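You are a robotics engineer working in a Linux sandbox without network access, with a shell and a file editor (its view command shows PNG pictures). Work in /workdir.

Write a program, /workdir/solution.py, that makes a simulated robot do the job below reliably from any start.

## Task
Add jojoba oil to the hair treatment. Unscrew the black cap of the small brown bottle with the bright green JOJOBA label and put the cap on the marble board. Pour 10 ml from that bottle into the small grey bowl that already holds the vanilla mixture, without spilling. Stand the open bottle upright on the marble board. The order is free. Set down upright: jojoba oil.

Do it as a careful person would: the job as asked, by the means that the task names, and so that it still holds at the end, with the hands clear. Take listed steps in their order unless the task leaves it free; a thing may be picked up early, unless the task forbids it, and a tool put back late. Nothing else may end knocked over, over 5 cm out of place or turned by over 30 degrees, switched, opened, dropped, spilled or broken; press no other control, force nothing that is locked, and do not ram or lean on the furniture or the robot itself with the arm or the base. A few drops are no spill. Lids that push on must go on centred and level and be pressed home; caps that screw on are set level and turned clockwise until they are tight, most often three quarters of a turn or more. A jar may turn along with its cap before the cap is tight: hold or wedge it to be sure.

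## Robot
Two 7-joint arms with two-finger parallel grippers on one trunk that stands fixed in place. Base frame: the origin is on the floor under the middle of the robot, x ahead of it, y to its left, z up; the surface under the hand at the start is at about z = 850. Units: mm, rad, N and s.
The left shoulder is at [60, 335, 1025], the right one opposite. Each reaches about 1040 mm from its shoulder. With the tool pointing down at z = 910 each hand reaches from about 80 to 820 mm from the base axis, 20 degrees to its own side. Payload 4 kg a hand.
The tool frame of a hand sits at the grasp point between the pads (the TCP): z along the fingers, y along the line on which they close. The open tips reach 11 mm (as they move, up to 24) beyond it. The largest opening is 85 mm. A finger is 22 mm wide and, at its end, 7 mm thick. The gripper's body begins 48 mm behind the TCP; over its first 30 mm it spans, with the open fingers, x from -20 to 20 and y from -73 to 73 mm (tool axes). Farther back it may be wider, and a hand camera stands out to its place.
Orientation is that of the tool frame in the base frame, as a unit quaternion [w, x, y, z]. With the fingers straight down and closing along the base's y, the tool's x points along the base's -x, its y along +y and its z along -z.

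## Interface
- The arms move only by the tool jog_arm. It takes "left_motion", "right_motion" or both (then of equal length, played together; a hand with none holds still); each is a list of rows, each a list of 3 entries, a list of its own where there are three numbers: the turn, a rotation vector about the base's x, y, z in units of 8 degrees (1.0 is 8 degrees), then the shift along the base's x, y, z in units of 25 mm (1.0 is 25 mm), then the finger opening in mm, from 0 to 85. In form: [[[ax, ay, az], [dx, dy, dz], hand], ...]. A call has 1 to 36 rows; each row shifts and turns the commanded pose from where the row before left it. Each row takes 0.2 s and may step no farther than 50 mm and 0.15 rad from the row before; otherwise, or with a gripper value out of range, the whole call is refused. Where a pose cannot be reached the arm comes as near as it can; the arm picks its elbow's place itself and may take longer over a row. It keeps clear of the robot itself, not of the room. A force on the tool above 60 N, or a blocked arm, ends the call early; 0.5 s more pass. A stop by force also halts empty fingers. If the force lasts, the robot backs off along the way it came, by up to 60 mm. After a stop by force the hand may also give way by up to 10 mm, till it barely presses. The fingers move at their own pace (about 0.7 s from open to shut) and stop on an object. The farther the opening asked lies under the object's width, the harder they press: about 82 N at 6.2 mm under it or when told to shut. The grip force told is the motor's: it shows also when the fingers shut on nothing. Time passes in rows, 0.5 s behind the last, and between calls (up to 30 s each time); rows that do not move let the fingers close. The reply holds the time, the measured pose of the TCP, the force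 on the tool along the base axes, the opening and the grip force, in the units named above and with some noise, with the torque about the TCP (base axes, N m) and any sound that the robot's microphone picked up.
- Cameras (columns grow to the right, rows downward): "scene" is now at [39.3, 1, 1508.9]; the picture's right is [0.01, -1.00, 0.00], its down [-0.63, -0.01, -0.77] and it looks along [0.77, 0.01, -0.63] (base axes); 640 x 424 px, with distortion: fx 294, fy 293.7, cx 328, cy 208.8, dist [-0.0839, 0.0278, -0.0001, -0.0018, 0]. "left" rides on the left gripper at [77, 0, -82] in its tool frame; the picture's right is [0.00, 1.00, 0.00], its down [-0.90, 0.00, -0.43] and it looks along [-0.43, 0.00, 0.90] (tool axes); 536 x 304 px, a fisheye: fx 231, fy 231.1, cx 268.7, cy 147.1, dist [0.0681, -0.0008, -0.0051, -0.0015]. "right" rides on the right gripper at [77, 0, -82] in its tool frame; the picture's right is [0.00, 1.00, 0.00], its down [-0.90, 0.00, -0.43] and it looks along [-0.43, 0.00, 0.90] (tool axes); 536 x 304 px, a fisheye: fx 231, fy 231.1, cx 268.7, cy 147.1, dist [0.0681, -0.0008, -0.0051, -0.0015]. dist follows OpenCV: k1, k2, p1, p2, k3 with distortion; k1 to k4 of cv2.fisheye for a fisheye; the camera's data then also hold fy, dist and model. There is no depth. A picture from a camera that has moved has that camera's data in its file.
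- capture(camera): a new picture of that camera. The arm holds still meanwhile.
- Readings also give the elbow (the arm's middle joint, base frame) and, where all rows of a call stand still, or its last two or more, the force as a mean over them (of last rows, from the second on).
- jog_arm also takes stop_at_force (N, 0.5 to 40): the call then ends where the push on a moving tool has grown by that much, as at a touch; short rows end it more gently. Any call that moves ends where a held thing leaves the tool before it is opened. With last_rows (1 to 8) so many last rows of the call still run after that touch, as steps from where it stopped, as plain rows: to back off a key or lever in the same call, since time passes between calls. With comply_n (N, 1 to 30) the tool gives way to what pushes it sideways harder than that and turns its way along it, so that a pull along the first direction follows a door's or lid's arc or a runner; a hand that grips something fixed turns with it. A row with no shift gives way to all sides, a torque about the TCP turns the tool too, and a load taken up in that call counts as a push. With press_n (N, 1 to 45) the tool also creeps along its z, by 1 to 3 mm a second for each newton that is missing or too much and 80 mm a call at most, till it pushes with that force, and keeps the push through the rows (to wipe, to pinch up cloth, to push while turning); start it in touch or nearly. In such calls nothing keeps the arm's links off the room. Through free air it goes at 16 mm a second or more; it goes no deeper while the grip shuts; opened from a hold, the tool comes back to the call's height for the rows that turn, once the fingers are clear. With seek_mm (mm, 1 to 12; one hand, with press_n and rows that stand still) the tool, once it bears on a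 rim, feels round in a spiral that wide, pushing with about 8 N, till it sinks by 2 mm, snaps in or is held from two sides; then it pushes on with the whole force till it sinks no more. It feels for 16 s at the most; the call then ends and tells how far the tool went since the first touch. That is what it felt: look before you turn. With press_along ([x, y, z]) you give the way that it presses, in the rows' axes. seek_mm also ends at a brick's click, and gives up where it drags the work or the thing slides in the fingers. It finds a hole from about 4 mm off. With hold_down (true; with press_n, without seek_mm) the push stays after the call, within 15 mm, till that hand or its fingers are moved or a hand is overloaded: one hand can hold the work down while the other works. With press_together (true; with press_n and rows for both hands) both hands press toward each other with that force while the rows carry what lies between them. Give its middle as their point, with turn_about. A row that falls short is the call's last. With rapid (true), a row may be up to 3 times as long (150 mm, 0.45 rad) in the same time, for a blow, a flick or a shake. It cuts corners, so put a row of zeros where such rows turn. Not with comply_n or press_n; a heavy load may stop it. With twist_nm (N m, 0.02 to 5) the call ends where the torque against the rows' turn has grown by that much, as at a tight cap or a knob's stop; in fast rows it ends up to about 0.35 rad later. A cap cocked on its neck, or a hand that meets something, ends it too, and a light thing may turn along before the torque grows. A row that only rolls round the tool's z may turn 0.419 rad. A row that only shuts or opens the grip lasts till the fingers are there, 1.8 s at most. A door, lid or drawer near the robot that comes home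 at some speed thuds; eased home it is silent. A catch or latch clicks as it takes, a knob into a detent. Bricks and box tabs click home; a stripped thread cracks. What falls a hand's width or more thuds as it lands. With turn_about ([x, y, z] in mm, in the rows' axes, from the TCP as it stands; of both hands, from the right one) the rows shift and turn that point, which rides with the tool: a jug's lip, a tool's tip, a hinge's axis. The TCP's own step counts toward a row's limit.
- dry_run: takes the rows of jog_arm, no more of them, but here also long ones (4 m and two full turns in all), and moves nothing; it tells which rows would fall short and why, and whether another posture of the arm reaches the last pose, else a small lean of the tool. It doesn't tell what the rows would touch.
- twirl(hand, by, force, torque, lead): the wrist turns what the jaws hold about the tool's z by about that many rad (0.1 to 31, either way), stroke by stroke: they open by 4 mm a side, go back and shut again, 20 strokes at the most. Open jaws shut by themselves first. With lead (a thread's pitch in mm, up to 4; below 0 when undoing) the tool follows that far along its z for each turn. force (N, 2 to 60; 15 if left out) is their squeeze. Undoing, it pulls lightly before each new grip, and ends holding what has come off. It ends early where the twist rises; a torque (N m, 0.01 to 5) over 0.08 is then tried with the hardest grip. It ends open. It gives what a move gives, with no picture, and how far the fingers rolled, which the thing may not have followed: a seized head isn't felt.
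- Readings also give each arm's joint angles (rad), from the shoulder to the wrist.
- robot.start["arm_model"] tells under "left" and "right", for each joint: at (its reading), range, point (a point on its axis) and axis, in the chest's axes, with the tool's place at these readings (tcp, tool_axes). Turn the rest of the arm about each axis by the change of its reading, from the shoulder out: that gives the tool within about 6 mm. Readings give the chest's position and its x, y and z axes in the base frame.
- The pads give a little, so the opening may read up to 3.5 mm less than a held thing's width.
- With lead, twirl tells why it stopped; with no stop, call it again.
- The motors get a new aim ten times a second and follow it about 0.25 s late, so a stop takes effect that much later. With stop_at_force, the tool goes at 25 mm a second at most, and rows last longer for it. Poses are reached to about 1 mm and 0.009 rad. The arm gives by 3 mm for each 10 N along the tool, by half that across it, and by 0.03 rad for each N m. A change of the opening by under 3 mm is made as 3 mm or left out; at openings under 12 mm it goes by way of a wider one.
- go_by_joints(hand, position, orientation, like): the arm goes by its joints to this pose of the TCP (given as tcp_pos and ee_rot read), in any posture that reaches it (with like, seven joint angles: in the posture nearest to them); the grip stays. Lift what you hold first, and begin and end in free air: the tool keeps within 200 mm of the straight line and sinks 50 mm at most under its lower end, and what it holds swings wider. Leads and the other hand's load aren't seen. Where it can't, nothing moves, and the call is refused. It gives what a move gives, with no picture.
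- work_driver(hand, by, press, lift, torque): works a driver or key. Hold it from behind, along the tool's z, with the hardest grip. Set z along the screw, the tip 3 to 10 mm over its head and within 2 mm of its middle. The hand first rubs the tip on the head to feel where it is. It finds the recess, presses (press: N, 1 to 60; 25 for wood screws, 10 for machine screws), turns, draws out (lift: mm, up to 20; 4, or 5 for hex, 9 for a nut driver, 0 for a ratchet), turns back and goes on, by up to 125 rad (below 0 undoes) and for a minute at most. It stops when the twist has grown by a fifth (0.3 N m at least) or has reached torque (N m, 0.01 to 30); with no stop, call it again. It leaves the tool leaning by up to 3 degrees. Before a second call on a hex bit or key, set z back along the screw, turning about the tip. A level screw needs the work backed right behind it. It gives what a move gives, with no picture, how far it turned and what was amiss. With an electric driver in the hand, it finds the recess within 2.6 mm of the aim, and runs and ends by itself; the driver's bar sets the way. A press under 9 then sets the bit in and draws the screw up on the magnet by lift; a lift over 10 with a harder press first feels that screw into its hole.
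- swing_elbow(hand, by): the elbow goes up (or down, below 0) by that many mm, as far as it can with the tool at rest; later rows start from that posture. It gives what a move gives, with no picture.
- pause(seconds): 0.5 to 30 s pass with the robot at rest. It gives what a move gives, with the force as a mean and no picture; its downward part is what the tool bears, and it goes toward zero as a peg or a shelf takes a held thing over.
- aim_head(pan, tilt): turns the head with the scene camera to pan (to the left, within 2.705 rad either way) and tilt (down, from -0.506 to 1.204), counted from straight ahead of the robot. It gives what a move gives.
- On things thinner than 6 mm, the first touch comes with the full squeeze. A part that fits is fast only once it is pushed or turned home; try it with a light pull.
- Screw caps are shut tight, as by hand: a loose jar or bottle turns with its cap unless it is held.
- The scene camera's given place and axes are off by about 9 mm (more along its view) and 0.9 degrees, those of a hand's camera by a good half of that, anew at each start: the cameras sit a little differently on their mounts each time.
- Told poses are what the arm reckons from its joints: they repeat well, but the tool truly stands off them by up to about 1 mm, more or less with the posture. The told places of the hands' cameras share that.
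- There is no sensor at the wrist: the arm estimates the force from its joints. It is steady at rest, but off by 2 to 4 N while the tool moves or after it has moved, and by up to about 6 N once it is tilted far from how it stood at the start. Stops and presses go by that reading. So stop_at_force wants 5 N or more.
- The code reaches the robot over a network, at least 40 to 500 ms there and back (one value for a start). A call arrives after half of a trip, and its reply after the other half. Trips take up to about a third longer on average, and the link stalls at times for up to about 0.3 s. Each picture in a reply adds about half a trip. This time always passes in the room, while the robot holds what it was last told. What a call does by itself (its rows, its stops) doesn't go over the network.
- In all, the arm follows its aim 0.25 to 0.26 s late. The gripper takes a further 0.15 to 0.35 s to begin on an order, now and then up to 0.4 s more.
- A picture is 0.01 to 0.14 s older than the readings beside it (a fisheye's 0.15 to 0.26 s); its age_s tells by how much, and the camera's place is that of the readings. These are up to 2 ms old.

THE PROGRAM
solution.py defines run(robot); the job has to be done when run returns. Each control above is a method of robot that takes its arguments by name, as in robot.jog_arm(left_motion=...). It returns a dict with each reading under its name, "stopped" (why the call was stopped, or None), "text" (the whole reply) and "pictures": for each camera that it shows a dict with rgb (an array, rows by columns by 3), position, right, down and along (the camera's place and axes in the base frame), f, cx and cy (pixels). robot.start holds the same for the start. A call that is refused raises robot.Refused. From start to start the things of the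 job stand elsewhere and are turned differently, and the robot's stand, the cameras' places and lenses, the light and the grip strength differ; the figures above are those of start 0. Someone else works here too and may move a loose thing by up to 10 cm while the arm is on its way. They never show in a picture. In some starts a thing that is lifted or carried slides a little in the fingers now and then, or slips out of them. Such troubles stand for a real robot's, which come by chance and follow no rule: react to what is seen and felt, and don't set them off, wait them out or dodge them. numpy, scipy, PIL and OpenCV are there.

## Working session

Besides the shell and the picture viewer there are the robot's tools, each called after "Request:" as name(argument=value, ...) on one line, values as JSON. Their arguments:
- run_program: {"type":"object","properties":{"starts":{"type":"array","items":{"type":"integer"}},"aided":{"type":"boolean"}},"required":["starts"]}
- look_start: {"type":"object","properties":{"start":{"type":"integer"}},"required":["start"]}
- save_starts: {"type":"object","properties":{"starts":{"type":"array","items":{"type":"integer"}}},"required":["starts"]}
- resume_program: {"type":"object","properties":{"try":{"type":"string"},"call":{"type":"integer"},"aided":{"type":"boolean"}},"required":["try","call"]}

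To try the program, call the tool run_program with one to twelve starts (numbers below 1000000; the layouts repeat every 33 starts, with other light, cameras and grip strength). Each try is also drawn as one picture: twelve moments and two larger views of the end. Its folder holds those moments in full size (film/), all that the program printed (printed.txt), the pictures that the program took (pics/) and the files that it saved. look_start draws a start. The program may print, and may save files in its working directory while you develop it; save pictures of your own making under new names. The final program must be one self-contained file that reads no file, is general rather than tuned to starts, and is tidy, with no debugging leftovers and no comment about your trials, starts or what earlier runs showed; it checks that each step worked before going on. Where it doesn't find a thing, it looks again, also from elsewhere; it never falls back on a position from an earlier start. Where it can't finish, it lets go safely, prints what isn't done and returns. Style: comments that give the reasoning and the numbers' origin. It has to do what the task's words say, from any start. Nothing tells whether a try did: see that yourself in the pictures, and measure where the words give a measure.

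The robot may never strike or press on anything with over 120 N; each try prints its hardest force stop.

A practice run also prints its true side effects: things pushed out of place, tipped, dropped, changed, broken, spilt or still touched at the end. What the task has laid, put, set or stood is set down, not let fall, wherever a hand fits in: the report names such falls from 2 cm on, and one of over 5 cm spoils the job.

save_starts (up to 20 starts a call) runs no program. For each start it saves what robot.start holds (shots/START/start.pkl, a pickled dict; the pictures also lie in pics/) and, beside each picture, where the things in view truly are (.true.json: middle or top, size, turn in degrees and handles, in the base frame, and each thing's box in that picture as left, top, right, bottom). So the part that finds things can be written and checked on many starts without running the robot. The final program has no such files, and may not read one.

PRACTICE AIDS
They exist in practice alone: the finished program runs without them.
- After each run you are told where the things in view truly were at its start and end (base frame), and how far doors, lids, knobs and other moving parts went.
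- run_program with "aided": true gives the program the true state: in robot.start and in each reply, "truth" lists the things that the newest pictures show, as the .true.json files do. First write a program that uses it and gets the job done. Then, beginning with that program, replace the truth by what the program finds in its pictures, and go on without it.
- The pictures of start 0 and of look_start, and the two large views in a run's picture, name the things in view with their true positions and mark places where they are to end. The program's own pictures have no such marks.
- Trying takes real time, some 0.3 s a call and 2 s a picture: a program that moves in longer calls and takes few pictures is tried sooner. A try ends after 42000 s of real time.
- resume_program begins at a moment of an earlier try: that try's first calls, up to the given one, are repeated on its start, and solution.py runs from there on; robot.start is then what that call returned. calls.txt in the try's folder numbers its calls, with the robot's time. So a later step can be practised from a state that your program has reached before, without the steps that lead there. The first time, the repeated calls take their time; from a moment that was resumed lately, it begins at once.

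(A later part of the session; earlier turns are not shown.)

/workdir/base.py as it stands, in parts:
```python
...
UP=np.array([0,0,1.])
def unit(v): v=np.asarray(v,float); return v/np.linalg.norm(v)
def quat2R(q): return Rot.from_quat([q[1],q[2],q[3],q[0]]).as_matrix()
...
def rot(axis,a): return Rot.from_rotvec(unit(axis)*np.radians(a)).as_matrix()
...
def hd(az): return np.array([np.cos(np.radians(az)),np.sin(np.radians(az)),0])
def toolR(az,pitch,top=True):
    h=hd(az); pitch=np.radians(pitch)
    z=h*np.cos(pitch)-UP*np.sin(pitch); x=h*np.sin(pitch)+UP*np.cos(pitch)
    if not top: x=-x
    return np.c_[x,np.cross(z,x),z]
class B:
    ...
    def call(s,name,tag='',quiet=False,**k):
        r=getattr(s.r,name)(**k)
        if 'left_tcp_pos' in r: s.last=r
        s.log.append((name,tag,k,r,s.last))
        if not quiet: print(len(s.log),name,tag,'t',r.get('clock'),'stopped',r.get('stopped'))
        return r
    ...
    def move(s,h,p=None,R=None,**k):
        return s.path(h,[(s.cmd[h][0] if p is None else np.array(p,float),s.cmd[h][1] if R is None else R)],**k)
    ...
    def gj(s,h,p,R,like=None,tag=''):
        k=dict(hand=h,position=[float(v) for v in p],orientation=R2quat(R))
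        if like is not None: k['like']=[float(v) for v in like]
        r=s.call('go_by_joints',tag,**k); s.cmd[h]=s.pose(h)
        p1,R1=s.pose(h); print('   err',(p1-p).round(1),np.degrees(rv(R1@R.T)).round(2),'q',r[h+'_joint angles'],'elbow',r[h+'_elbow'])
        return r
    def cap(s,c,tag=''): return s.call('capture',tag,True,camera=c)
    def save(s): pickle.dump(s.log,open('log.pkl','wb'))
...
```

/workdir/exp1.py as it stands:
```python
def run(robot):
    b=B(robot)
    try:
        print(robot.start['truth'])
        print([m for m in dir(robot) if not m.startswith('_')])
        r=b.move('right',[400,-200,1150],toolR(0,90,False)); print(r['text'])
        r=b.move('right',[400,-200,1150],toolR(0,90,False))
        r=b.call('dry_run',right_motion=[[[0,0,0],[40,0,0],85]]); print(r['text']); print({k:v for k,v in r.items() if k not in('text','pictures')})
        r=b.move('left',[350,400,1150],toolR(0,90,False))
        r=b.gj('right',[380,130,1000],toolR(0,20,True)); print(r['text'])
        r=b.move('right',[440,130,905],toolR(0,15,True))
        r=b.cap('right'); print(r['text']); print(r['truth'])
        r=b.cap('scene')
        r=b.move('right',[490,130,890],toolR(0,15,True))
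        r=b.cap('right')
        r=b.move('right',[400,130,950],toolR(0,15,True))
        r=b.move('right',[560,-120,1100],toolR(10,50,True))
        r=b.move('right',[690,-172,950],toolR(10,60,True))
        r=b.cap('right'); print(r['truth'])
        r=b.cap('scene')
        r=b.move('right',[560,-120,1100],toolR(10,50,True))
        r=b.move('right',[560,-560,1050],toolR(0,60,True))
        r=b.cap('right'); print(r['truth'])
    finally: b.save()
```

```bash
cd /workdir; head -c 4200 runs/007_start0/printed.txt | cut -c1-230; cat > show.py <<'E'
import pickle,sys,cv2,numpy as np
def show(run,cam,tags=None,out='tmp/m.png',cols=3,scale=1.0,crop=None):
    L=pickle.load(open(f'runs/{run}/log.pkl','rb')); ims=[]
    for i,e in enumerate(L):
        if e[0]=='capture' and e[2]['camera'] in cam and (tags is None or any(str(e[1]).startswith(t) for t in tags)):
            im=e[3]['pictures'][e[2]['camera']]['rgb'][:,:,::-1].copy()
            if crop: im=im[crop[1]:crop[3],crop[0]:crop[2]]
            im=cv2.resize(im,None,fx=scale,fy=scale,interpolation=cv2.INTER_CUBIC if scale>1 else cv2.INTER_AREA)
            cv2.putText(im,f'{i+1} {e[1]}',(5,15),0,0.5,(0,0,255),1); ims.append(im)
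    h=max(i.shape[0] for i in ims);w=max(i.shape[1] for i in ims);rows=(len(ims)+cols-1)//cols
    M=np.zeros((rows*h,cols*w,3),np.uint8)
    for k,i in enumerate(ims): M[k//cols*h:k//cols*h+i.shape[0],k%cols*w:k%cols*w+i.shape[1]]=i
    cv2.imwrite(out,M)
E
python3 -c "
from show import *
show('007_start0',['right'],None,cols=4,scale=0.9)"
```

```text
1 jog_arm  t 76.9 stopped None
   err [-0.1 -0.3  0.7] [0.   0.   0.11] F [-0.2, -0.8, -0.9] w 22.8 81.5 q [0.841, 0.473, 0.684, 1.365, -0.302, 1.407, -2.957]
4 jog_arm  t 79.2 stopped None
   err [-50.2  24.5 -12.5] [  -0.39   -0.41 -116.68] F [0.9, -1.0, -2.4] w 22.8 81.5 q [1.087, 0.707, 1.325, 1.325, -0.689, 1.606, -3.061]
    ['left hand out of reach, approached as far as the arm can: row 4 (row 4: the arm would meet the other arm; short by 2.0 mm and 0.052 rad)']
5 jog_arm  t 80.1 stopped None
   err [-250.3  195.    37.4] [  30.5     0.19 -174.  ] F [1.0, -1.2, -2.1] w 22.8 81.5 q [1.086, 0.705, 1.323, 1.326, -0.688, 1.604, -3.061]
    ['left hand out of reach, approached as far as the arm can: row 1 (row 1: the arm would meet the other arm; short by 12.0 mm and 0.122 rad)']
6 jog_arm  t 81.0 stopped None
   err [-250.3  195.   132.4] [0. 0. 0.] F [1.0, -1.4, -2.3] w 22.8 82.0 q [1.086, 0.705, 1.323, 1.326, -0.688, 1.604, -3.061]
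    ['left hand out of reach, approached as far as the arm can: row 1 (row 1: the arm would meet the other arm; short by 29.0 mm and 0.0 rad)']
7 jog_arm  t 88.9 stopped None
8 jog_arm  t 96.9 stopped None
9 jog_arm  t 104.8 stopped None
10 jog_arm  t 107.7 stopped None
   err [-249.4  194.9  157.4] [0. 0. 0.] F [-1.9, -1.4, -0.7] w 22.8 81.9 q [1.084, 0.707, 1.321, 1.321, -0.689, 1.606, -3.061]
11 jog_arm  t 109.0 stopped None
   err [-249.3  194.9  157.4] [0. 0. 0.] F [-1.9, -1.5, -0.8] w 45.2 0.1 q [1.084, 0.707, 1.321, 1.321, -0.689, 1.606, -3.061]
    ['heard: thud']
12 jog_arm  t 110.7 stopped None
   err [-250.3  194.4  157.7] [ 0.   -0.11  0.  ] F [-0.3, -1.5, -0.6] w 45.2 0.1 q [1.072, 0.709, 1.607, 1.019, -0.808, 2.002, -3.061]
14 jog_arm  t 116.1 stopped None
   err [-205.4  126.   129. ] [ 0.   -0.11  0.  ] F [-0.1, -0.3, -2.0] w 45.2 0.0 q [2.536, 0.066, 3.047, 1.162, -0.016, 2.049, -2.697]
    ['left hand out of reach, approached as far as the arm can: row 14 (row 14: joint 3, 6 at its end (1 is at the shoulder); short by 28.0 mm and 0.0 rad)']
15 jog_arm  t 119.0 stopped None
   err [0.4 0.1 0.5] [0. 0. 0.] F [-1.3, 1.2, 1.8] w 33.2 81.6 q [1.121, 0.625, -0.236, 1.646, -1.517, -1.299, 0.925]
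16 jog_arm  t 126.9 stopped None
17 jog_arm  t 131.0 stopped None
   err [-0.1  0.   0.4] [ 0.05 -0.04  0.45] F [0.0, 2.7, 3.9] w 32.8 81.0 q [-0.496, 0.923, 0.099, 1.841, 0.175, -0.944, -0.148]
18 jog_arm  t 132.6 stopped None
   err [0.1 0.1 1.1] [ 0.05 -0.04  0.45] F [0.4, 1.8, 5.0] w 32.8 82.2 q [-0.496, 0.937, 0.099, 1.838, 0.173, -0.955, -0.147]
19 jog_arm  t 134.1 stopped None
   err [-0.1  0.  -0.1] [ 0.05 -0.04  0.45] F [0.1, 2.1, 4.4] w 70.4 0.0 q [-0.496, 0.939, 0.099, 1.838, 0.173, -0.956, -0.145]
20 jog_arm  t 136.4 stopped None
   err [-0.6  0.   0.7] [-0.16 -0.37  0.14] F [-0.2, 2.2, 4.1] w 70.0 0.1 q [-0.52, 0.709, 0.106, 2.19, 0.215, -1.0, -0.127]
22 jog_arm  t 139.0 stopped None
   err [-0.4 -0.3 -0.6] [-0.16 -0.16  0.31] F [-0.8, 2.1, 3.9] w 70.0 0.1 q [-0.499, 0.942, 0.096, 1.84, 0.169, -0.965, -0.14]
23 jog_arm  t 140.8 stopped None
   err [-0.7 -0.2 -0.4] [-0.18 -0.15  0.15] F [-0.8, 1.6, 3.8] w 32.8 81.9 q [-0.499, 0.941, 0.096, 1.841, 0.169, -0.965, -0.14]
24 jog_arm  t 144.2 stopped None
   err [ 0.  -0.1  0.4] [-0.19 -0.32  0.3 ] F [-0.4, 1.7, 2.8] w 32.8 81.9 q [-0.534, 0.553, 0.042, 1.765, 0.288, -0.508, -0.237]
25 jog_arm  t 150.3 stopped None
   err [0.9 0.5 0.5] [-0.07 -0.14  0.09] F [0.2, 1.2, 1.6] w 32.8 81.7 q [0.499, 0.466, 0.103, 1.96, -0.646, -0.658, 0.38]
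27 jog_arm  t 155.0 stopped None
   err [0.4 0.2 0.4] [ 0.19 -0.36 -0.03] F [-1.2, 0.4, 2.1] w 32.8 82.0 q [-0.278, 0.747, -0.663, 1.871, -0.168, -0.23, -0.426]
28 jog_arm  t 157.0 stopped None
   err [-440.9  464.7  314.9] [ 31.19 -65.17 -32.81] F [2.8, -0.9, -0.3] w 45.2 0.0 q [2.82, -0.11, 3.058, 1.148, -0.051, 2.051, -3.058]
    ['left hand out of reach, approached as far as the arm can: row 4 (row 4: joint 3, 6, 7 at its end (1 is at the shoulder); short by 19.0 mm and 0.035 rad)']
63 jog_arm  t 196.1 stopped None
   err [ 0.7 -0.6 -0.3] [ 0.32 -0.55  0.1 ] F [0.6, 0.3, 0.5] w 32.4 81.9 q [-0.284, 0.752, -0.67, 1.874, -0.161, -0.236, -0.424]
66 jog_arm  t 197.7 stopped None
   err [-243.3  162.8
```

View /workdir/tmp/m.png

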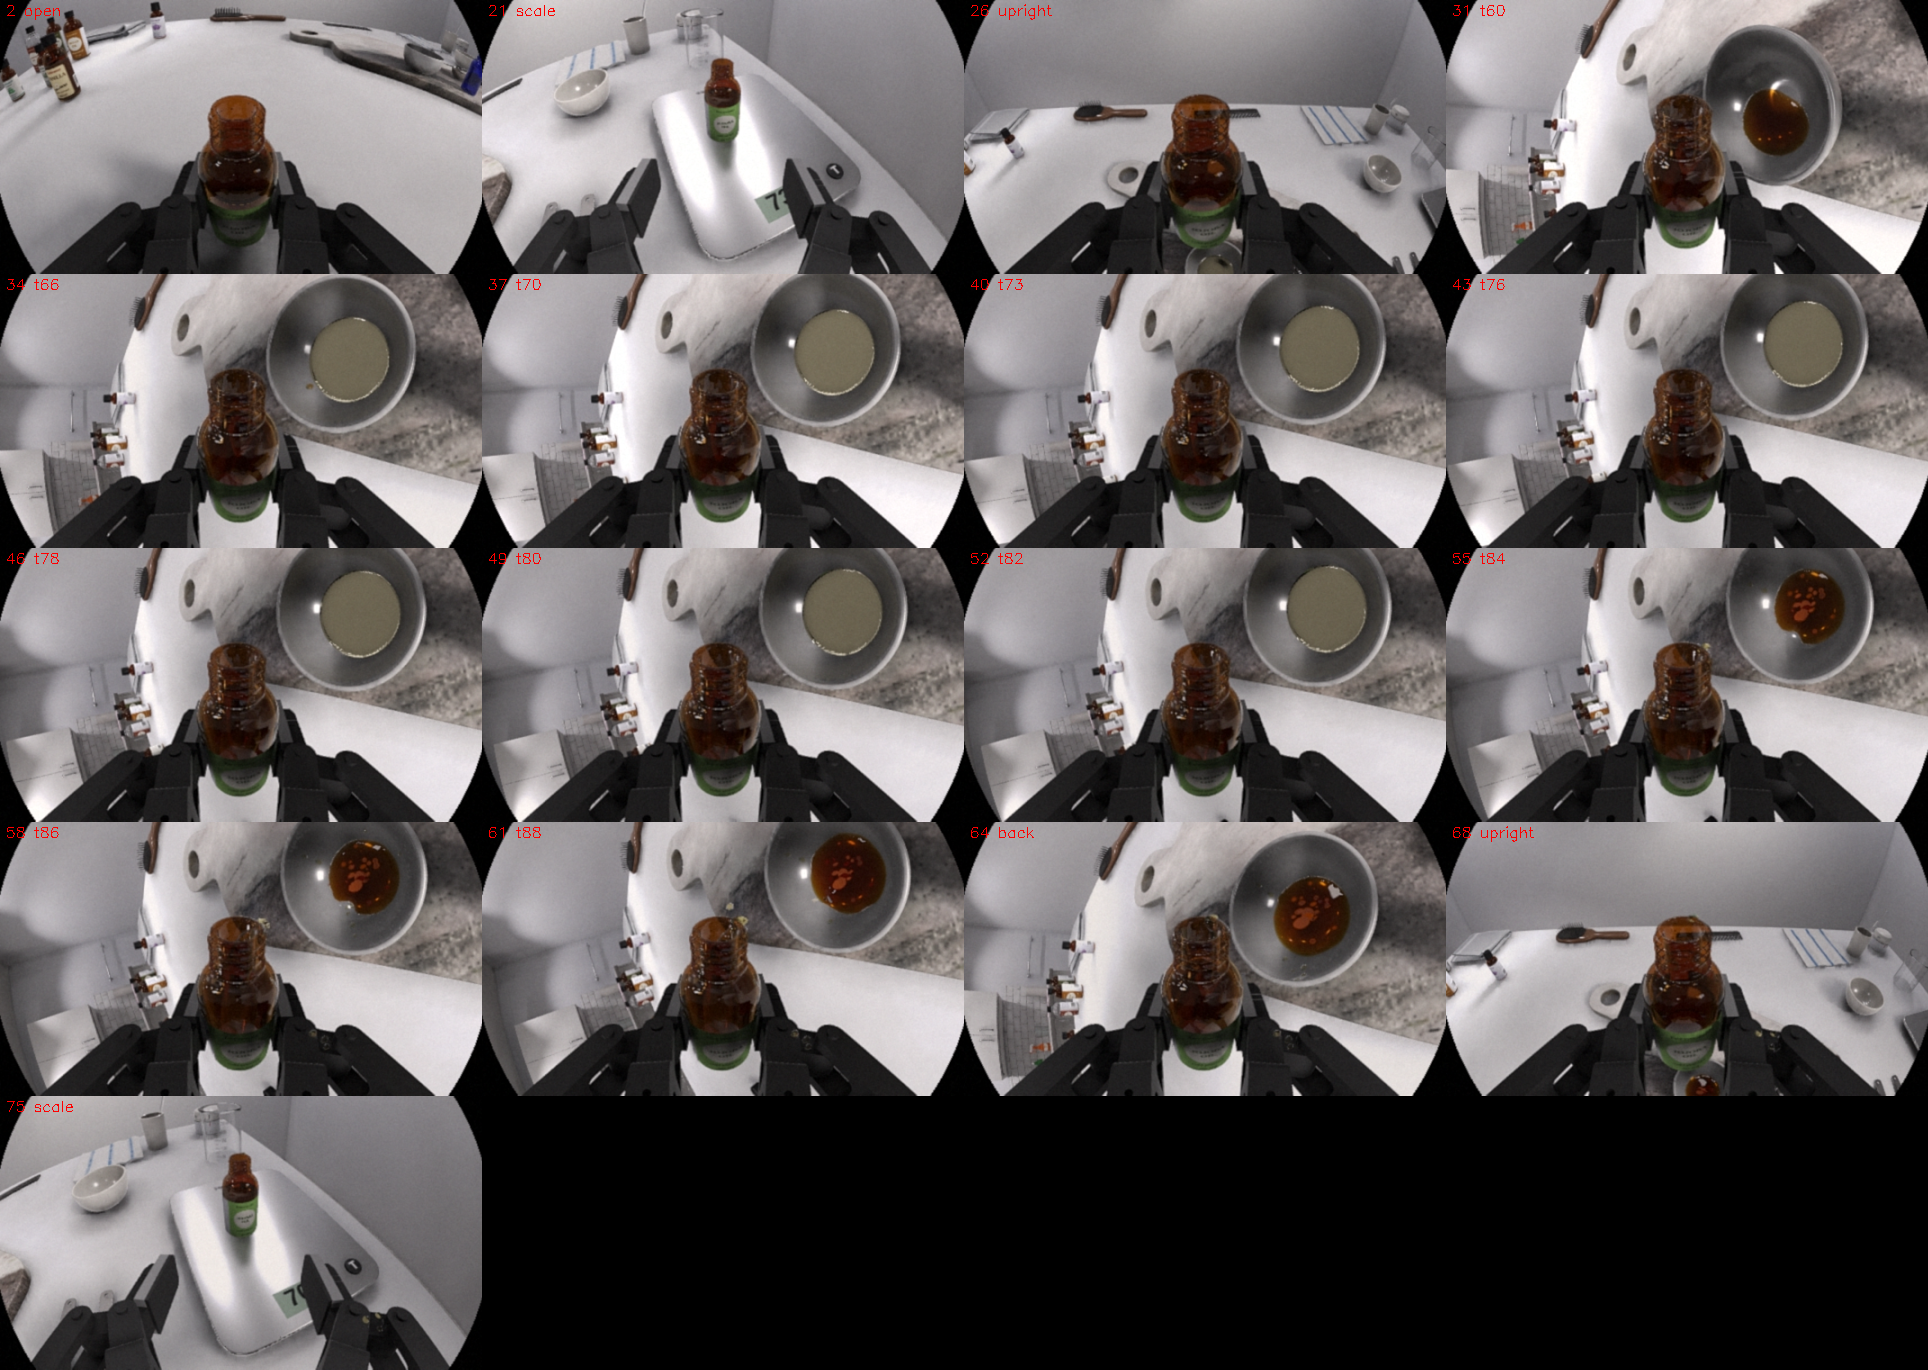

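```bash
cd /workdir; python3 -c "
from show import *
show('007_start0',['right'],['t60','t82','t84','t86','t88','back'],cols=3,scale=2,crop=(200,0,520,290))
L=pickle.load(open('runs/007_start0/log.pkl','rb'))
for i,e in enumerate(L):
    if 'truth' in e[3] and e[0]=='capture':
        print(i+1,e[1],e[4]['clock'],[(t['name'][:6],t['centre'],t.get('tilt')) for t in e[3]['truth'] if t['name'] in('small mixing bowl','marble board','funnel','jojoba oil bottle')]) if i in (25,28,29,30,33,54,60,63) else 0
"; ls runs/007_start0/film
```

```text
26 upright 150.3 [('jojoba', [719.0, -166.0, 1093.0], 0), ('marble', [781.0, -185.0, 859.0], 0), ('small ', [728.0, -178.0, 886.0], 0), ('funnel', [668.0, -269.0, 963.0], 0)]
29  157.0 [('jojoba', [701.0, -140.0, 929.0], 60), ('marble', [781.0, -185.0, 859.0], 0), ('small ', [728.0, -178.0, 891.0], 21), ('funnel', [668.0, -269.0, 963.0], 0)]
31 t60 159.6 [('jojoba', [701.0, -140.0, 929.0], 60), ('marble', [781.0, -185.0, 859.0], 0), ('small ', [728.0, -178.0, 891.0], 21), ('funnel', [668.0, -269.0, 963.0], 0)]
34 t66 163.6 [('jojoba', [701.0, -139.0, 932.0], 65), ('marble', [781.0, -185.0, 859.0], 0), ('small ', [733.0, -186.0, 886.0], 0), ('funnel', [673.0, -273.0, 964.0], 0)]
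55 t84 186.5 [('jojoba', [702.0, -139.0, 950.0], 80), ('marble', [781.0, -185.0, 859.0], 0), ('small ', [733.0, -186.0, 886.0], 0), ('funnel', [680.0, -283.0, 963.0], 6)]
61 t88 192.9 [('jojoba', [703.0, -140.0, 955.0], 83), ('marble', [781.0, -185.0, 859.0], 0), ('small ', [733.0, -186.0, 886.0], 0), ('funnel', [681.0, -285.0, 963.0], 7)]
64 back 196.1 [('jojoba', [701.0, -140.0, 928.0], 60), ('marble', [781.0, -185.0, 859.0], 0), ('small ', [733.0, -186.0, 886.0], 0), ('funnel', [672.0, -279.0, 963.0], 3)]
00_0s.png
01_18s.png
02_30s.png
03_80s.png
04_97s.png
05_111s.png
06_127s.png
07_144s.png
08_157s.png
09_186s.png
10_211s.png
11_226s.png
```

View /workdir/tmp/m.png

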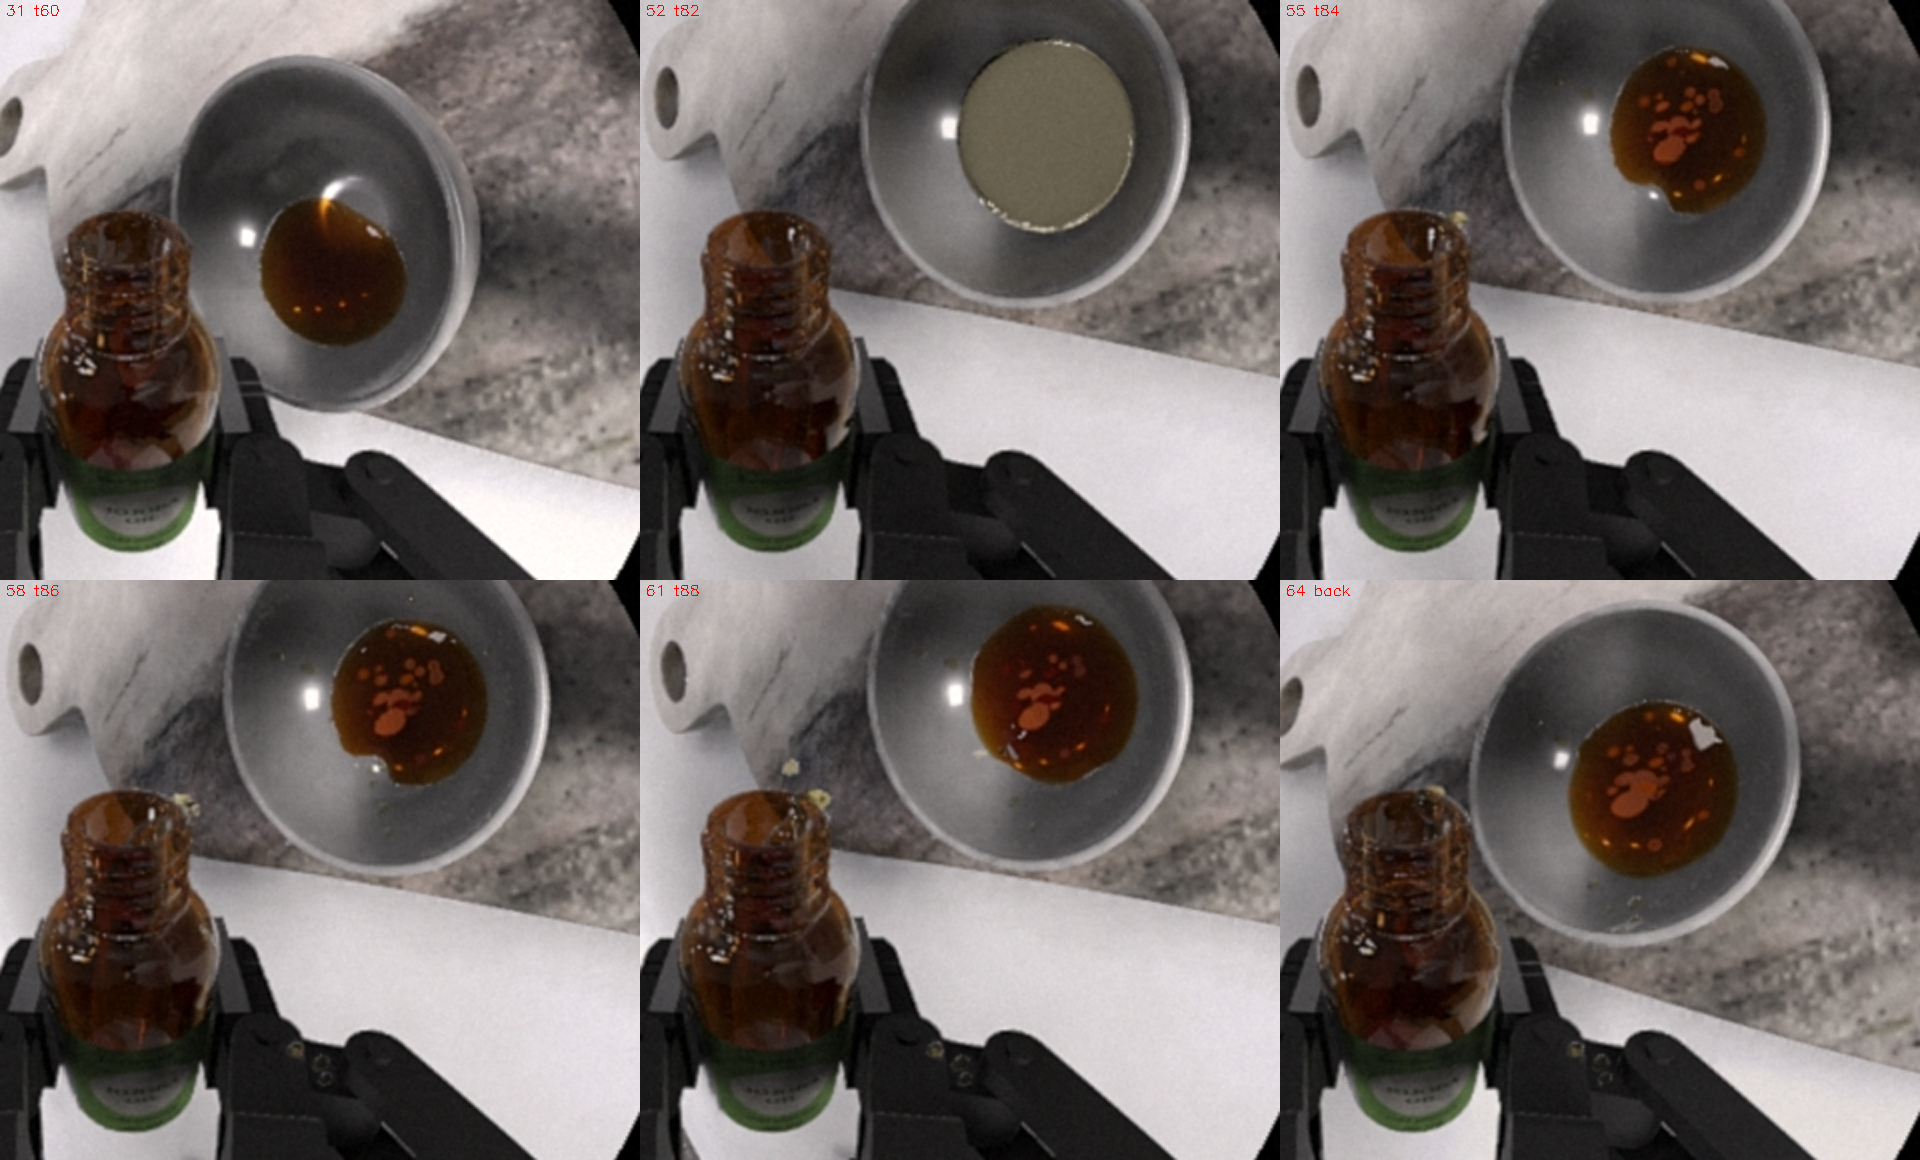

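View /workdir/runs/007_start0/film.png

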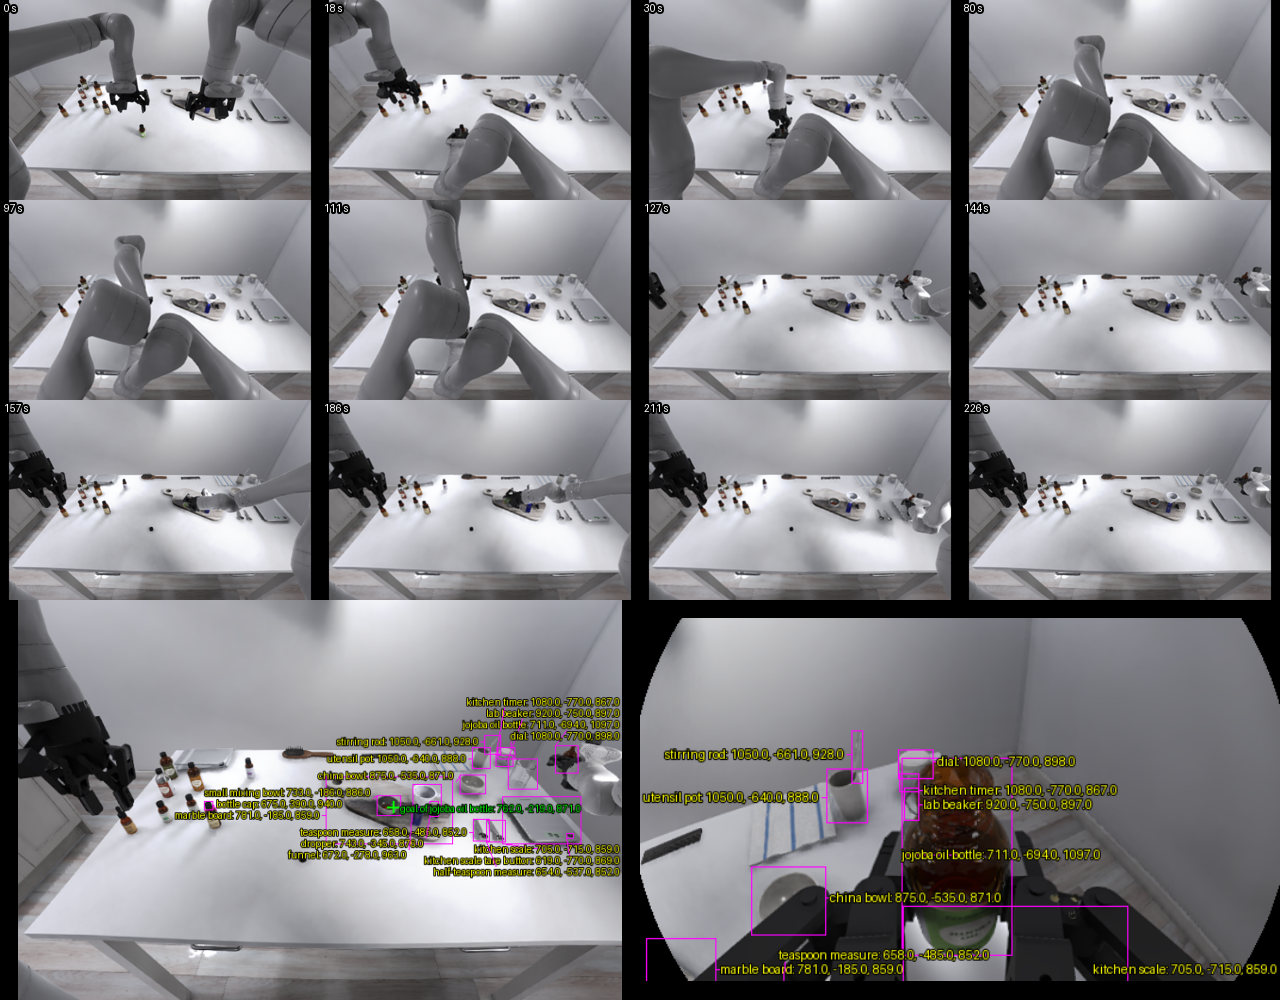

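```bash
cd /workdir; cat > exp4.py <<'E'
def run(robot):
    b=B(robot)
    try:
        b.move('right',[330,-350,1150],toolR(0,90,False))
        b.call('aim_head',pan=0.0,tilt=1.0)
        Z=np.array([0,-1.,0])
        def R_(x): x=unit(x); return np.c_[x,np.cross(Z,x),Z]
        c=np.array([40,0,1509.]); p=np.array([330,-130,1080.]); v=unit((p-c)*[1,0,1])
        b.gj('left',p,R_(np.cross(Z,v)*np.sign(np.cross(Z,v)[2])))
        for g in (85,33):
            b.move('left',grip=g); b.cap('scene','side%d'%g)
        b.gj('left',p,R_(-v))
        for g in (85,33):
            b.move('left',grip=g); b.cap('scene','top%d'%g)
    finally: b.save()
E
cat base.py exp4.py > solution.py
```

```text
(no output)
```

Request:
run_program(starts=[17], aided=true)

```text
start 17: the program ran to its end; ended at 31 s after 12 calls; force stops 0; side effects: none; picture: runs/008_start17/film.png
truly, at the start (base frame, mm): jojoba oil bottle middle [500.0, 80.0, 891.0], turned -90.0 degrees; marble board middle [877.0, -8.0, 859.0], turned -88.0 degrees; small mixing bowl middle [824.0, -14.0, 886.0], turned -88.0 degrees; bottle cap middle [500.0, 80.0, 928.0], turned -90.0 degrees; bottle cap middle [675.0, 340.0, 940.0], turned -72.0 degrees; vanilla extract bottle middle [675.0, 340.0, 897.0], turned -72.0 degrees; left table drawer middle [509.0, 250.0, 751.0], slid to 0.0 (shut 0.0, open 320.0); funnel middle [790.0, -118.0, 963.0], turned -98.0 degrees; bottle cap middle [730.0, 430.0, 925.0], turned -78.0 degrees; cobalt dropper bottle middle [790.0, -112.0, 907.0], turned -88.0 degrees
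truly, at the end (base frame, mm): jojoba oil bottle middle [500.0, 80.0, 891.0], turned -90.0 degrees; marble board middle [877.0, -8.0, 859.0], turned -88.0 degrees; small mixing bowl middle [824.0, -14.0, 886.0], turned -88.0 degrees; bottle cap middle [500.0, 80.0, 928.0], turned -90.0 degrees; right table drawer middle [508.0, -450.0, 751.0], slid to 0.0 (shut 0.0, open 320.0)
truly, parts that move: left table drawer slides from 0 (shut) to 320 (open) mm: 0 at the start, 0 to 0 on the way, 0 at the end; right table drawer slides from 0 (shut) to 320 (open) mm: 0 at the start, 0 to 0 on the way, 0 at the end
1 jog_arm  t 3.1 stopped None
   err [-0.6 -0.2 -0.2] [ 0.34 -0.11  0.  ] F [-2.6, -0.1, -0.3] w 85.2 0.1 q [-1.581, 0.374, -1.995, 1.6, 0.339, 1.691, 2.744]
2 aim_head  t 4.4 stopped None
3 go_by_joints  t 11.8 stopped None
   err [-0.2 -0.3  0. ] [0.31 0.01 0.09] q [0.255, 0.586, -0.337, 2.297, -2.059, 1.267, 2.007] elbow [285.0, 278.0, 1376.0]
4 jog_arm  t 12.7 stopped None
   err [0.1 0.1 0.2] [0. 0. 0.] F [-1.1, 2.0, 3.0] w 85.2 0.0 q [0.253, 0.585, -0.339, 2.297, -2.059, 1.267, 2.007]
6 jog_arm  t 14.3 stopped None
   err [0.1 0.1 0.2] [0. 0. 0.] F [-1.1, 2.0, 3.1] w 33.2 0.0 q [0.253, 0.586, -0.339, 2.297, -2.059, 1.267, 2.007]
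8 go_by_joints  t 27.1 stopped None
   err [0.2 0.5 0. ] [0.08 0.09 0.14] q [-0.284, 1.054, -1.271, 2.281, -2.325, 0.602, -2.119] elbow [405.0, 441.0, 1238.2]
9 jog_arm  t 28.8 stopped None
   err [0. 0. 0.] [0. 0. 0.] F [-0.1, 0.8, 2.8] w 84.9 0.0 q [-0.284, 1.054, -1.271, 2.281, -2.323, 0.602, -2.119]
11 jog_arm  t 30.6 stopped None
   err [0. 0. 0.] [0. 0. 0.] F [-0.1, 0.9, 2.8] w 33.5 0.0 q [-0.284, 1.054, -1.271, 2.281, -2.323, 0.602, -2.119]
```

```bash
cd /workdir; cat > cam.py <<'E'
import numpy as np, cv2
class View:
    def __init__(s,p):
        s.rgb=p['rgb']; s.c=np.array(p['position'],float); s.R=np.c_[p['right'],p['down'],p['along']].astype(float)
        s.f=np.array([p['f'],p.get('fy',p['f'])]); s.pp=np.array([p['cx'],p['cy']]); s.k=np.array(p['dist'],float); s.fish=p['model']=='fisheye'
    def project(s,P):
        q=(np.asarray(P,float)-s.c)@s.R; k=s.k
        if s.fish:
            r=np.maximum(np.hypot(q[...,0],q[...,1]),1e-9); t=np.arctan2(r,q[...,2]); t2=np.minimum(t,1.5)**2
            xy=q[...,:2]*(t*(1+t2*(k[0]+t2*(k[1]+t2*(k[2]+t2*k[3]))))/r)[...,None]
        else:
            z=np.maximum(q[...,2],1e-3); x,y=q[...,0]/z,q[...,1]/z; r2=np.minimum(x*x+y*y,4); g=1+r2*(k[0]+r2*(k[1]+r2*k[4]))
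            xy=np.stack([x*g+2*k[2]*x*y+k[3]*(r2+2*x*x),y*g+k[2]*(r2+2*y*y)+2*k[3]*x*y],-1)
        return xy*s.f+s.pp
    def rays(s,uv):
        uv=np.asarray(uv,float); K=np.array([[s.f[0],0,s.pp[0]],[0,s.f[1],s.pp[1]],[0,0,1]])
        und=cv2.fisheye.undistortPoints if s.fish else cv2.undistortPoints
        xy=und(uv.reshape(-1,1,2),K,s.k).reshape(-1,2)
        d=np.c_[xy,np.ones(len(xy))]@s.R.T
        return (d/np.linalg.norm(d,axis=1,keepdims=True)).reshape(uv.shape[:-1]+(3,))
    def sample(s,P,im=None):
        uv=s.project(P).astype(np.float32)
        return cv2.remap(s.rgb if im is None else im,uv[...,0],uv[...,1],cv2.INTER_LINEAR)
E
python3 - <<'E'
import pickle,numpy as np,cv2
from cam import View
from base import quat2R
L=pickle.load(open('runs/008_start17/log.pkl','rb')); ims=[]
for e in L:
    if e[0]=='capture' and e[1]!='side85':
        v=View(e[3]['pictures']['scene']); p=np.array(e[4]['left_tcp_pos']); R=quat2R(e[4]['left_ee_rot'])
        zz,uu=np.meshgrid(np.arange(-380,50,0.4),np.arange(-90,125 if 'side' in e[1] else 90,0.4))
        ax=R[:,0] if 'side' in e[1] else R[:,1]
        im=v.sample(p+zz[...,None]*R[:,2]+uu[...,None]*ax)[:,:,::-1]
        im=(255*(im/255.)**0.6).astype(np.uint8).copy()
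        for z in range(-380,50,20):
            x=int((z+380)/.4); cv2.line(im,(x,0),(x,im.shape[0]),(0,0,255) if z%100==0 else (0,200,200),1) ; cv2.putText(im,str(z),(x+2,12),0,0.4,(255,0,0),1)
        for u in range(-80,125,20):
            y=int((u+90)/.4); cv2.line(im,(0,y),(im.shape[1],y),(0,0,255) if u==0 else (0,200,200),1); cv2.putText(im,str(u),(2,y-2),0,0.4,(255,0,0),1)
        ims.append(im)
cv2.imwrite('tmp/m.png',np.vstack(ims))
E
```

```text
(no output)
```

View /workdir/tmp/m.png

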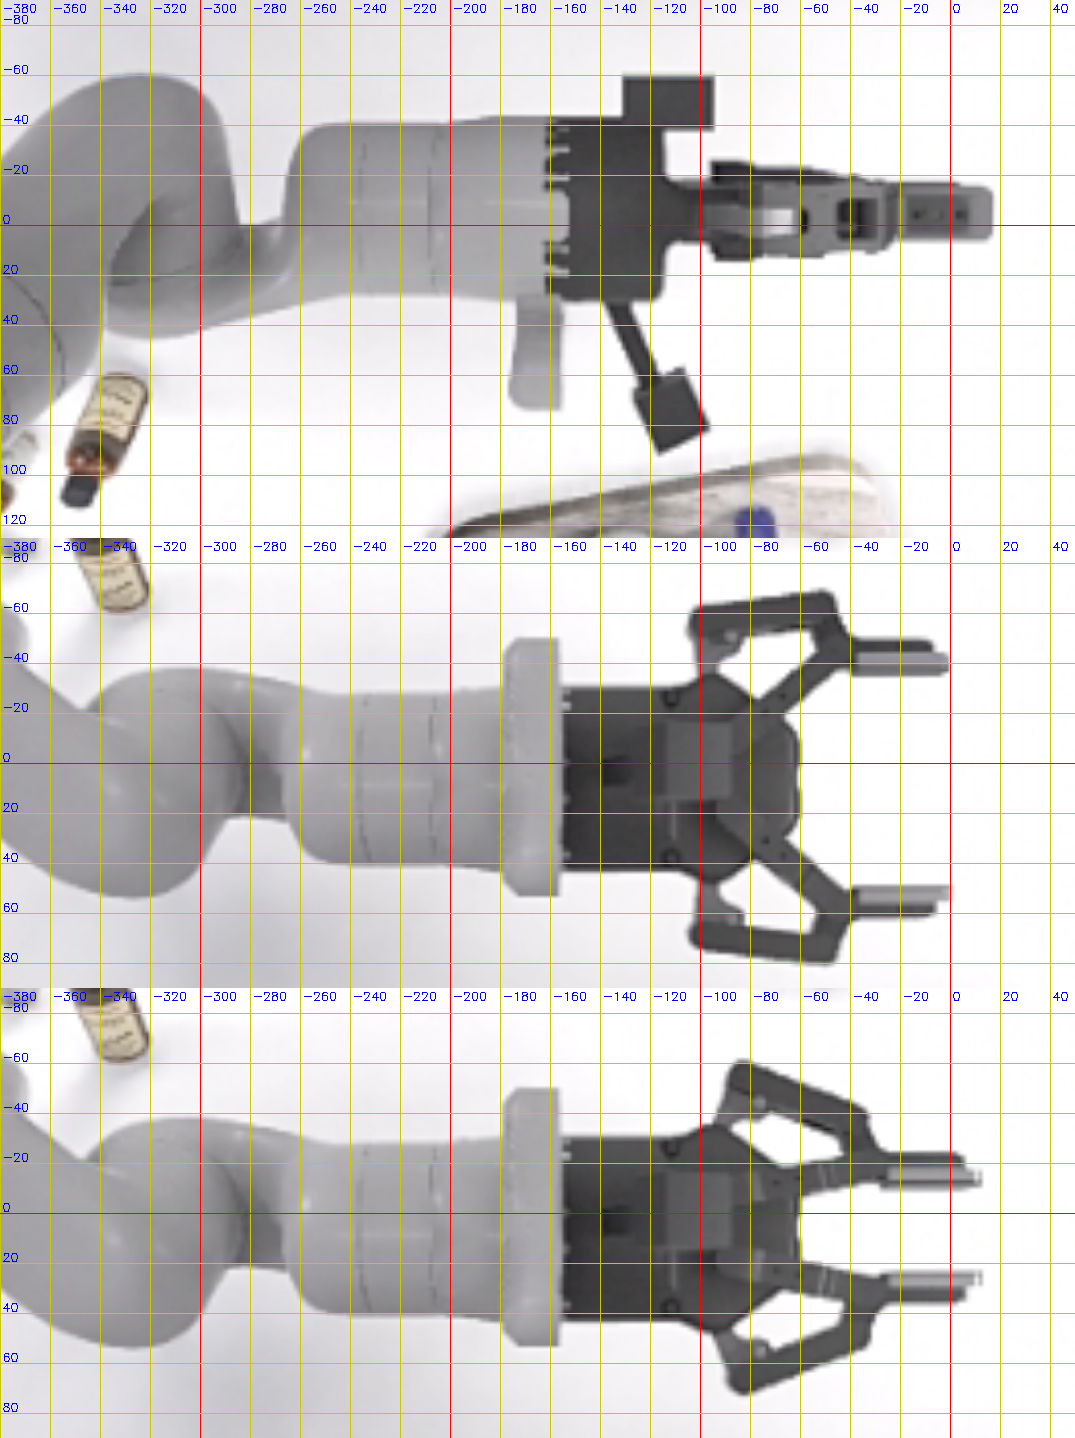

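```bash
cd /workdir; cat > geo.py <<'E'
TABLE=850.; BOARD=868.; RIM=904.
PITCH=20.; GRASP=34.; DEEP=8.
def box(x,y,z,step=12.):
    ax=[np.linspace(a,b,int(np.ceil(abs(b-a)/step))+1) for a,b in (x,y,z)]
    return np.stack(np.meshgrid(*ax,indexing='ij'),-1).reshape(-1,3)
def tube(r,z0,z1,step=14.):
    a=np.linspace(0,2*np.pi,max(8,int(2*np.pi*r/step)),endpoint=False)
    return np.array([[r*np.cos(t),r*np.sin(t),z] for t in a for z in np.linspace(z0,z1,int(np.ceil(abs(z1-z0)/step))+1)])
def hand_points(w):
    tip=np.interp(w,[0,33,60,85],[24,23,19,11]); g=w/2
    P=[box((-11,11),(g,g+8),(tip-38,tip),8),box((-11,11),(g+13,g+13),(tip-38,tip-6),8)]
    a,b=np.array([0,g+30,tip-45]),np.array([0,67,np.interp(w,[33,85],[-75,-92])])
    P+=[a+(b-a)*t+[[-15,0,0],[0,0,0],[15,0,0]] for t in np.linspace(0,1,6)]
    P=np.vstack(P); P=np.vstack([P,P*[1,-1,1]])
    return np.vstack([P,box((-20,20),(-42,42),(-100,-48),20),tube(37,-255,-103,18),tube(50,-350,-270,25),box((-55,-55),(-16,16),(-119,-83)),
                      box((62,96),(-15,15),(-116,-85),17),box((50,79),(-46,46),(-165,-143),23)])
def bottle_points():
    return np.vstack([tube(17,0,58,7),tube(10,68,82,7)])
def gap(P,ob):
    x,y,z0,z1,r0,r1=ob
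    d=np.hypot(P[...,0]-x,P[...,1]-y)-np.interp(P[...,2],[z0,z1],[r0,r1]); h=P[...,2]-z1
    return np.where((d>0)&(h>0),np.hypot(d,h),np.maximum(d,h))
def placed(poses,pts): return np.array([p+pts@R.T for p,R in poses])
def side_grip(foot,az):
    R=toolR(az,PITCH); return np.array(foot,float)+GRASP*UP-DEEP*R[:,2],R
def pour_pose(W,az,beta,th,h,back=8):
    d=hd(az+beta); T=rot(np.cross(UP,d),th); p,R=side_grip(-(82*UP+7*d),az)
    return np.array([W[0],W[1],RIM+h])-back*d+T@p,T@R
def held_points():
    p,R=side_grip([0,0,0],0); return np.vstack([hand_points(34),(bottle_points()-p)@R])
TILTS=np.array([55,65,75,85,95,105.])
def plan_pour(W,F,shoulder=np.array([60,-335,1025.]),back=8):
    pts=held_points(); bowl=(W[0],W[1],BOARD,RIM,30,38); fun=(F[0],F[1],940,1000,18,42); out=[]
    bear=np.degrees(np.arctan2(W[1]-shoulder[1],W[0]-shoulder[0]))
    for az in bear+np.arange(-80,81,10):
        for beta in (0,-20,20,-35,35,-50,50,-65,65):
            P=placed([pour_pose(W,az,beta,t,0,back) for t in TILTS],pts)
            hs=[]
            for Q in P:
                h=10
                while min(gap(Q+h*UP,bowl).min()-6,Q[:,2].min()+h-BOARD-8)<0: h+=2
                hs.append(h)
            hs=np.array(hs,float); P=P+hs[:,None,None]*UP
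            poses=[pour_pose(W,az,beta,t,h,back) for t,h in zip(TILTS,hs)]
            c=min(gap(P,fun).min(),min(gap(P[0]+u*UP,fun).min() for u in (30,60,90)))
            reach=max(np.linalg.norm(p-310*R[:,2]-shoulder) for p,R in poses)
            out.append((c,reach,az,az-bear,beta,hs))
    return out
E
cat > t1.py <<'E'
exec(open('base.py').read()); exec(open('geo.py').read())
import json
def layout(s):
    T={}
    for c in ['scene','left','right']:
        for t in json.load(open(f'shots/{s}/pics/000_{c}.true.json'))['things']: T[t['name']]=t
    b=T['marble board']; R=rot(UP,b['yaw'])[:2,:2]; c=np.array(b['centre'][:2])
    return dict(J=np.array(T['jojoba oil bottle']['centre'][:2]),B=c,yaw=b['yaw'],W=c+R@[4.2,-53.4],F=c+R@[101.1,-91.4],R=R)
if __name__=='__main__':
  for s in range(33):
    l=layout(s); t=time.time(); o=[x for x in plan_pour(l['W'],l['F']) if x[0]>20 and x[1]<705]
    print(s,l['W'].round(),len(o),{be:[int(round(x[3])) for x in o if x[4]==be][::max(1,len([x for x in o if x[4]==be])-1)] for be in (0,-20,20,-35,35,-50,50,-65,65) if any(x[4]==be for x in o)})
  for x in plan_pour(l['W'],l['F'])[:9]: print(x[4],x[5])
E
time python3 t1.py
```

```text
0 [ 728. -178.] 2 {-65: [-80, -70]}
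1 [ 660. -296.] 79 {-20: [-80, -10], 20: [10, 80], -35: [-80, 10], 35: [-10, 70], -50: [-70, 30], 50: [-30, 60], -65: [-60, 50], 65: [-50, 50]}
2 [ 696. -256.] 31 {20: [70, 80], -35: [-10, 0], 35: [50, 80], -50: [0, 20], 50: [20, 80], -65: [10, 40], 65: [0, 80]}
3 [ 761. -322.] 49 {-20: [-80, -50], 20: [50], -35: [-80, -20], 35: [10, 40], -50: [-80, 10], 50: [-10, 30], -65: [-80, 30], 65: [-30, 20]}
4 [ 698. -364.] 71 {-20: [-80, -20], 20: [20, 80], -35: [-70, 0], 35: [0, 80], -50: [-60, 20], 50: [-20, 70], -65: [-50, 40], 65: [-40, 60]}
5 [ 673. -203.] 34 {-20: [-20], 20: [80], -35: [-10, 10], 35: [50, 80], -50: [0, 30], 50: [20, 80], -65: [10, 50], 65: [0, 80]}
6 [ 764. -138.] 2 {-65: [-80, -70]}
7 [ 746. -212.] 11 {-35: [-80], -50: [-80, -50], -65: [-80, -30]}
8 [758. -70.] 2 {-65: [-80, -70]}
9 [ 720. -317.] 71 {-20: [-80, -30], 20: [30, 80], -35: [-80, 0], 35: [0, 80], -50: [-60, 20], 50: [-20, 70], -65: [-60, 40], 65: [-40, 60]}
10 [ 781. -233.] 25 {20: [80], 35: [50, 80], -50: [0], 50: [20, 80], -65: [10, 30], 65: [0, 80]}
11 [ 556. -182.] 67 {-20: [-80, -50], 20: [-30, 40], -35: [-80, -30], 35: [-50, 40], -50: [-80, 0], 50: [-60, 20], -65: [-80, 20], 65: [-70, 20]}
12 [656. -82.] 2 {65: [70, 80]}
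13 [615. -32.] 2 {65: [70, 80]}
14 [ 904. -111.] 2 {-65: [-60, -50]}
15 [ 635. -225.] 60 {-20: [-80, -50], 20: [0, 40], -35: [-80, -20], 35: [-20, 40], -50: [-80, 0], 50: [-40, 20], -65: [-80, 30], 65: [-60, 20]}
16 [ 754. -118.] 4 {-50: [-80], -65: [-80, -60]}
17 [824. -14.] 1 {-65: [-70]}
18 [ 698. -286.] 68 {-20: [-80, -30], 20: [20, 60], -35: [-80, 0], 35: [0, 60], -50: [-80, 20], 50: [-20, 50], -65: [-80, 40], 65: [-40, 40]}
19 [ 729. -267.] 63 {-20: [-80, -40], 20: [40, 60], -35: [-80, -10], 35: [10, 60], -50: [-80, 20], 50: [-20, 50], -65: [-80, 40], 65: [-40, 40]}
20 [826. -92.] 23 {35: [40, 70], -50: [-10], 50: [10, 70], -65: [0, 10], 65: [-10, 70]}
21 [ 762. -219.] 33 {20: [70, 80], -35: [-20], 35: [40, 80], -50: [-10, 10], 50: [10, 80], -65: [0, 30], 65: [-10, 80]}
22 [783.  27.] 29 {-35: [-50, -40], 35: [40, 60], -50: [-30, -10], 50: [10, 70], -65: [-30, 10], 65: [-10, 70]}
23 [693. -89.] 2 {-65: [-80, -70]}
24 [ 739. -298.] 63 {-20: [-80, -40], 20: [40, 60], -35: [-80, -10], 35: [10, 60], -50: [-80, 20], 50: [-20, 50], -65: [-80, 40], 65: [-40, 40]}
25 [ 727. -196.] 40 {-20: [-80, -60], -35: [-80, -30], 35: [10, 30], -50: [-80, -10], 50: [-20, 10], -65: [-80, 10], 65: [-40, 10]}
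26 [820.  90.] 14 {-50: [-30], 50: [30, 50], -65: [-20, 0], 65: [0, 60]}
27 [774.  54.] 0 {}
28 [ 709. -188.] 35 {20: [70, 80], -35: [-20, 0], 35: [40, 80], -50: [0, 20], 50: [20, 80], -65: [0, 40], 65: [-10, 80]}
29 [ 805. -309.] 36 {-20: [-70, -60], -35: [-80, -30], 35: [30], -50: [-80, 0], 50: [0, 20], -65: [-80, 20], 65: [-20, 10]}
30 [ 522. -239.] 83 {-20: [-80, -30], 20: [0, 70], -35: [-80, 0], 35: [-30, 60], -50: [-80, 30], 50: [-60, 50], -65: [-70, 50], 65: [-80, 40]}
31 [824. -45.] 23 {-35: [-60, -50], -50: [-70, -10], 50: [10, 20], -65: [-70, 10], 65: [-10, 10]}
32 [ 604. -162.] 2 {-65: [-80, -70]}
0 [40. 32. 26. 20. 14. 10.]
-20 [46. 40. 26. 20. 14. 10.]
20 [46. 40. 26. 20. 14. 10.]
-35 [52. 44. 24. 20. 14. 10.]
35 [52. 44. 24. 20. 14. 10.]
-50 [54. 46. 38. 20. 14. 10.]
50 [54. 46. 38. 20. 14. 10.]
-65 [56. 48. 42. 20. 14. 10.]
65 [56. 48. 42. 20. 14. 10.]
real	0m16.017s
user	0m16.100s
sys	0m0.028s
```

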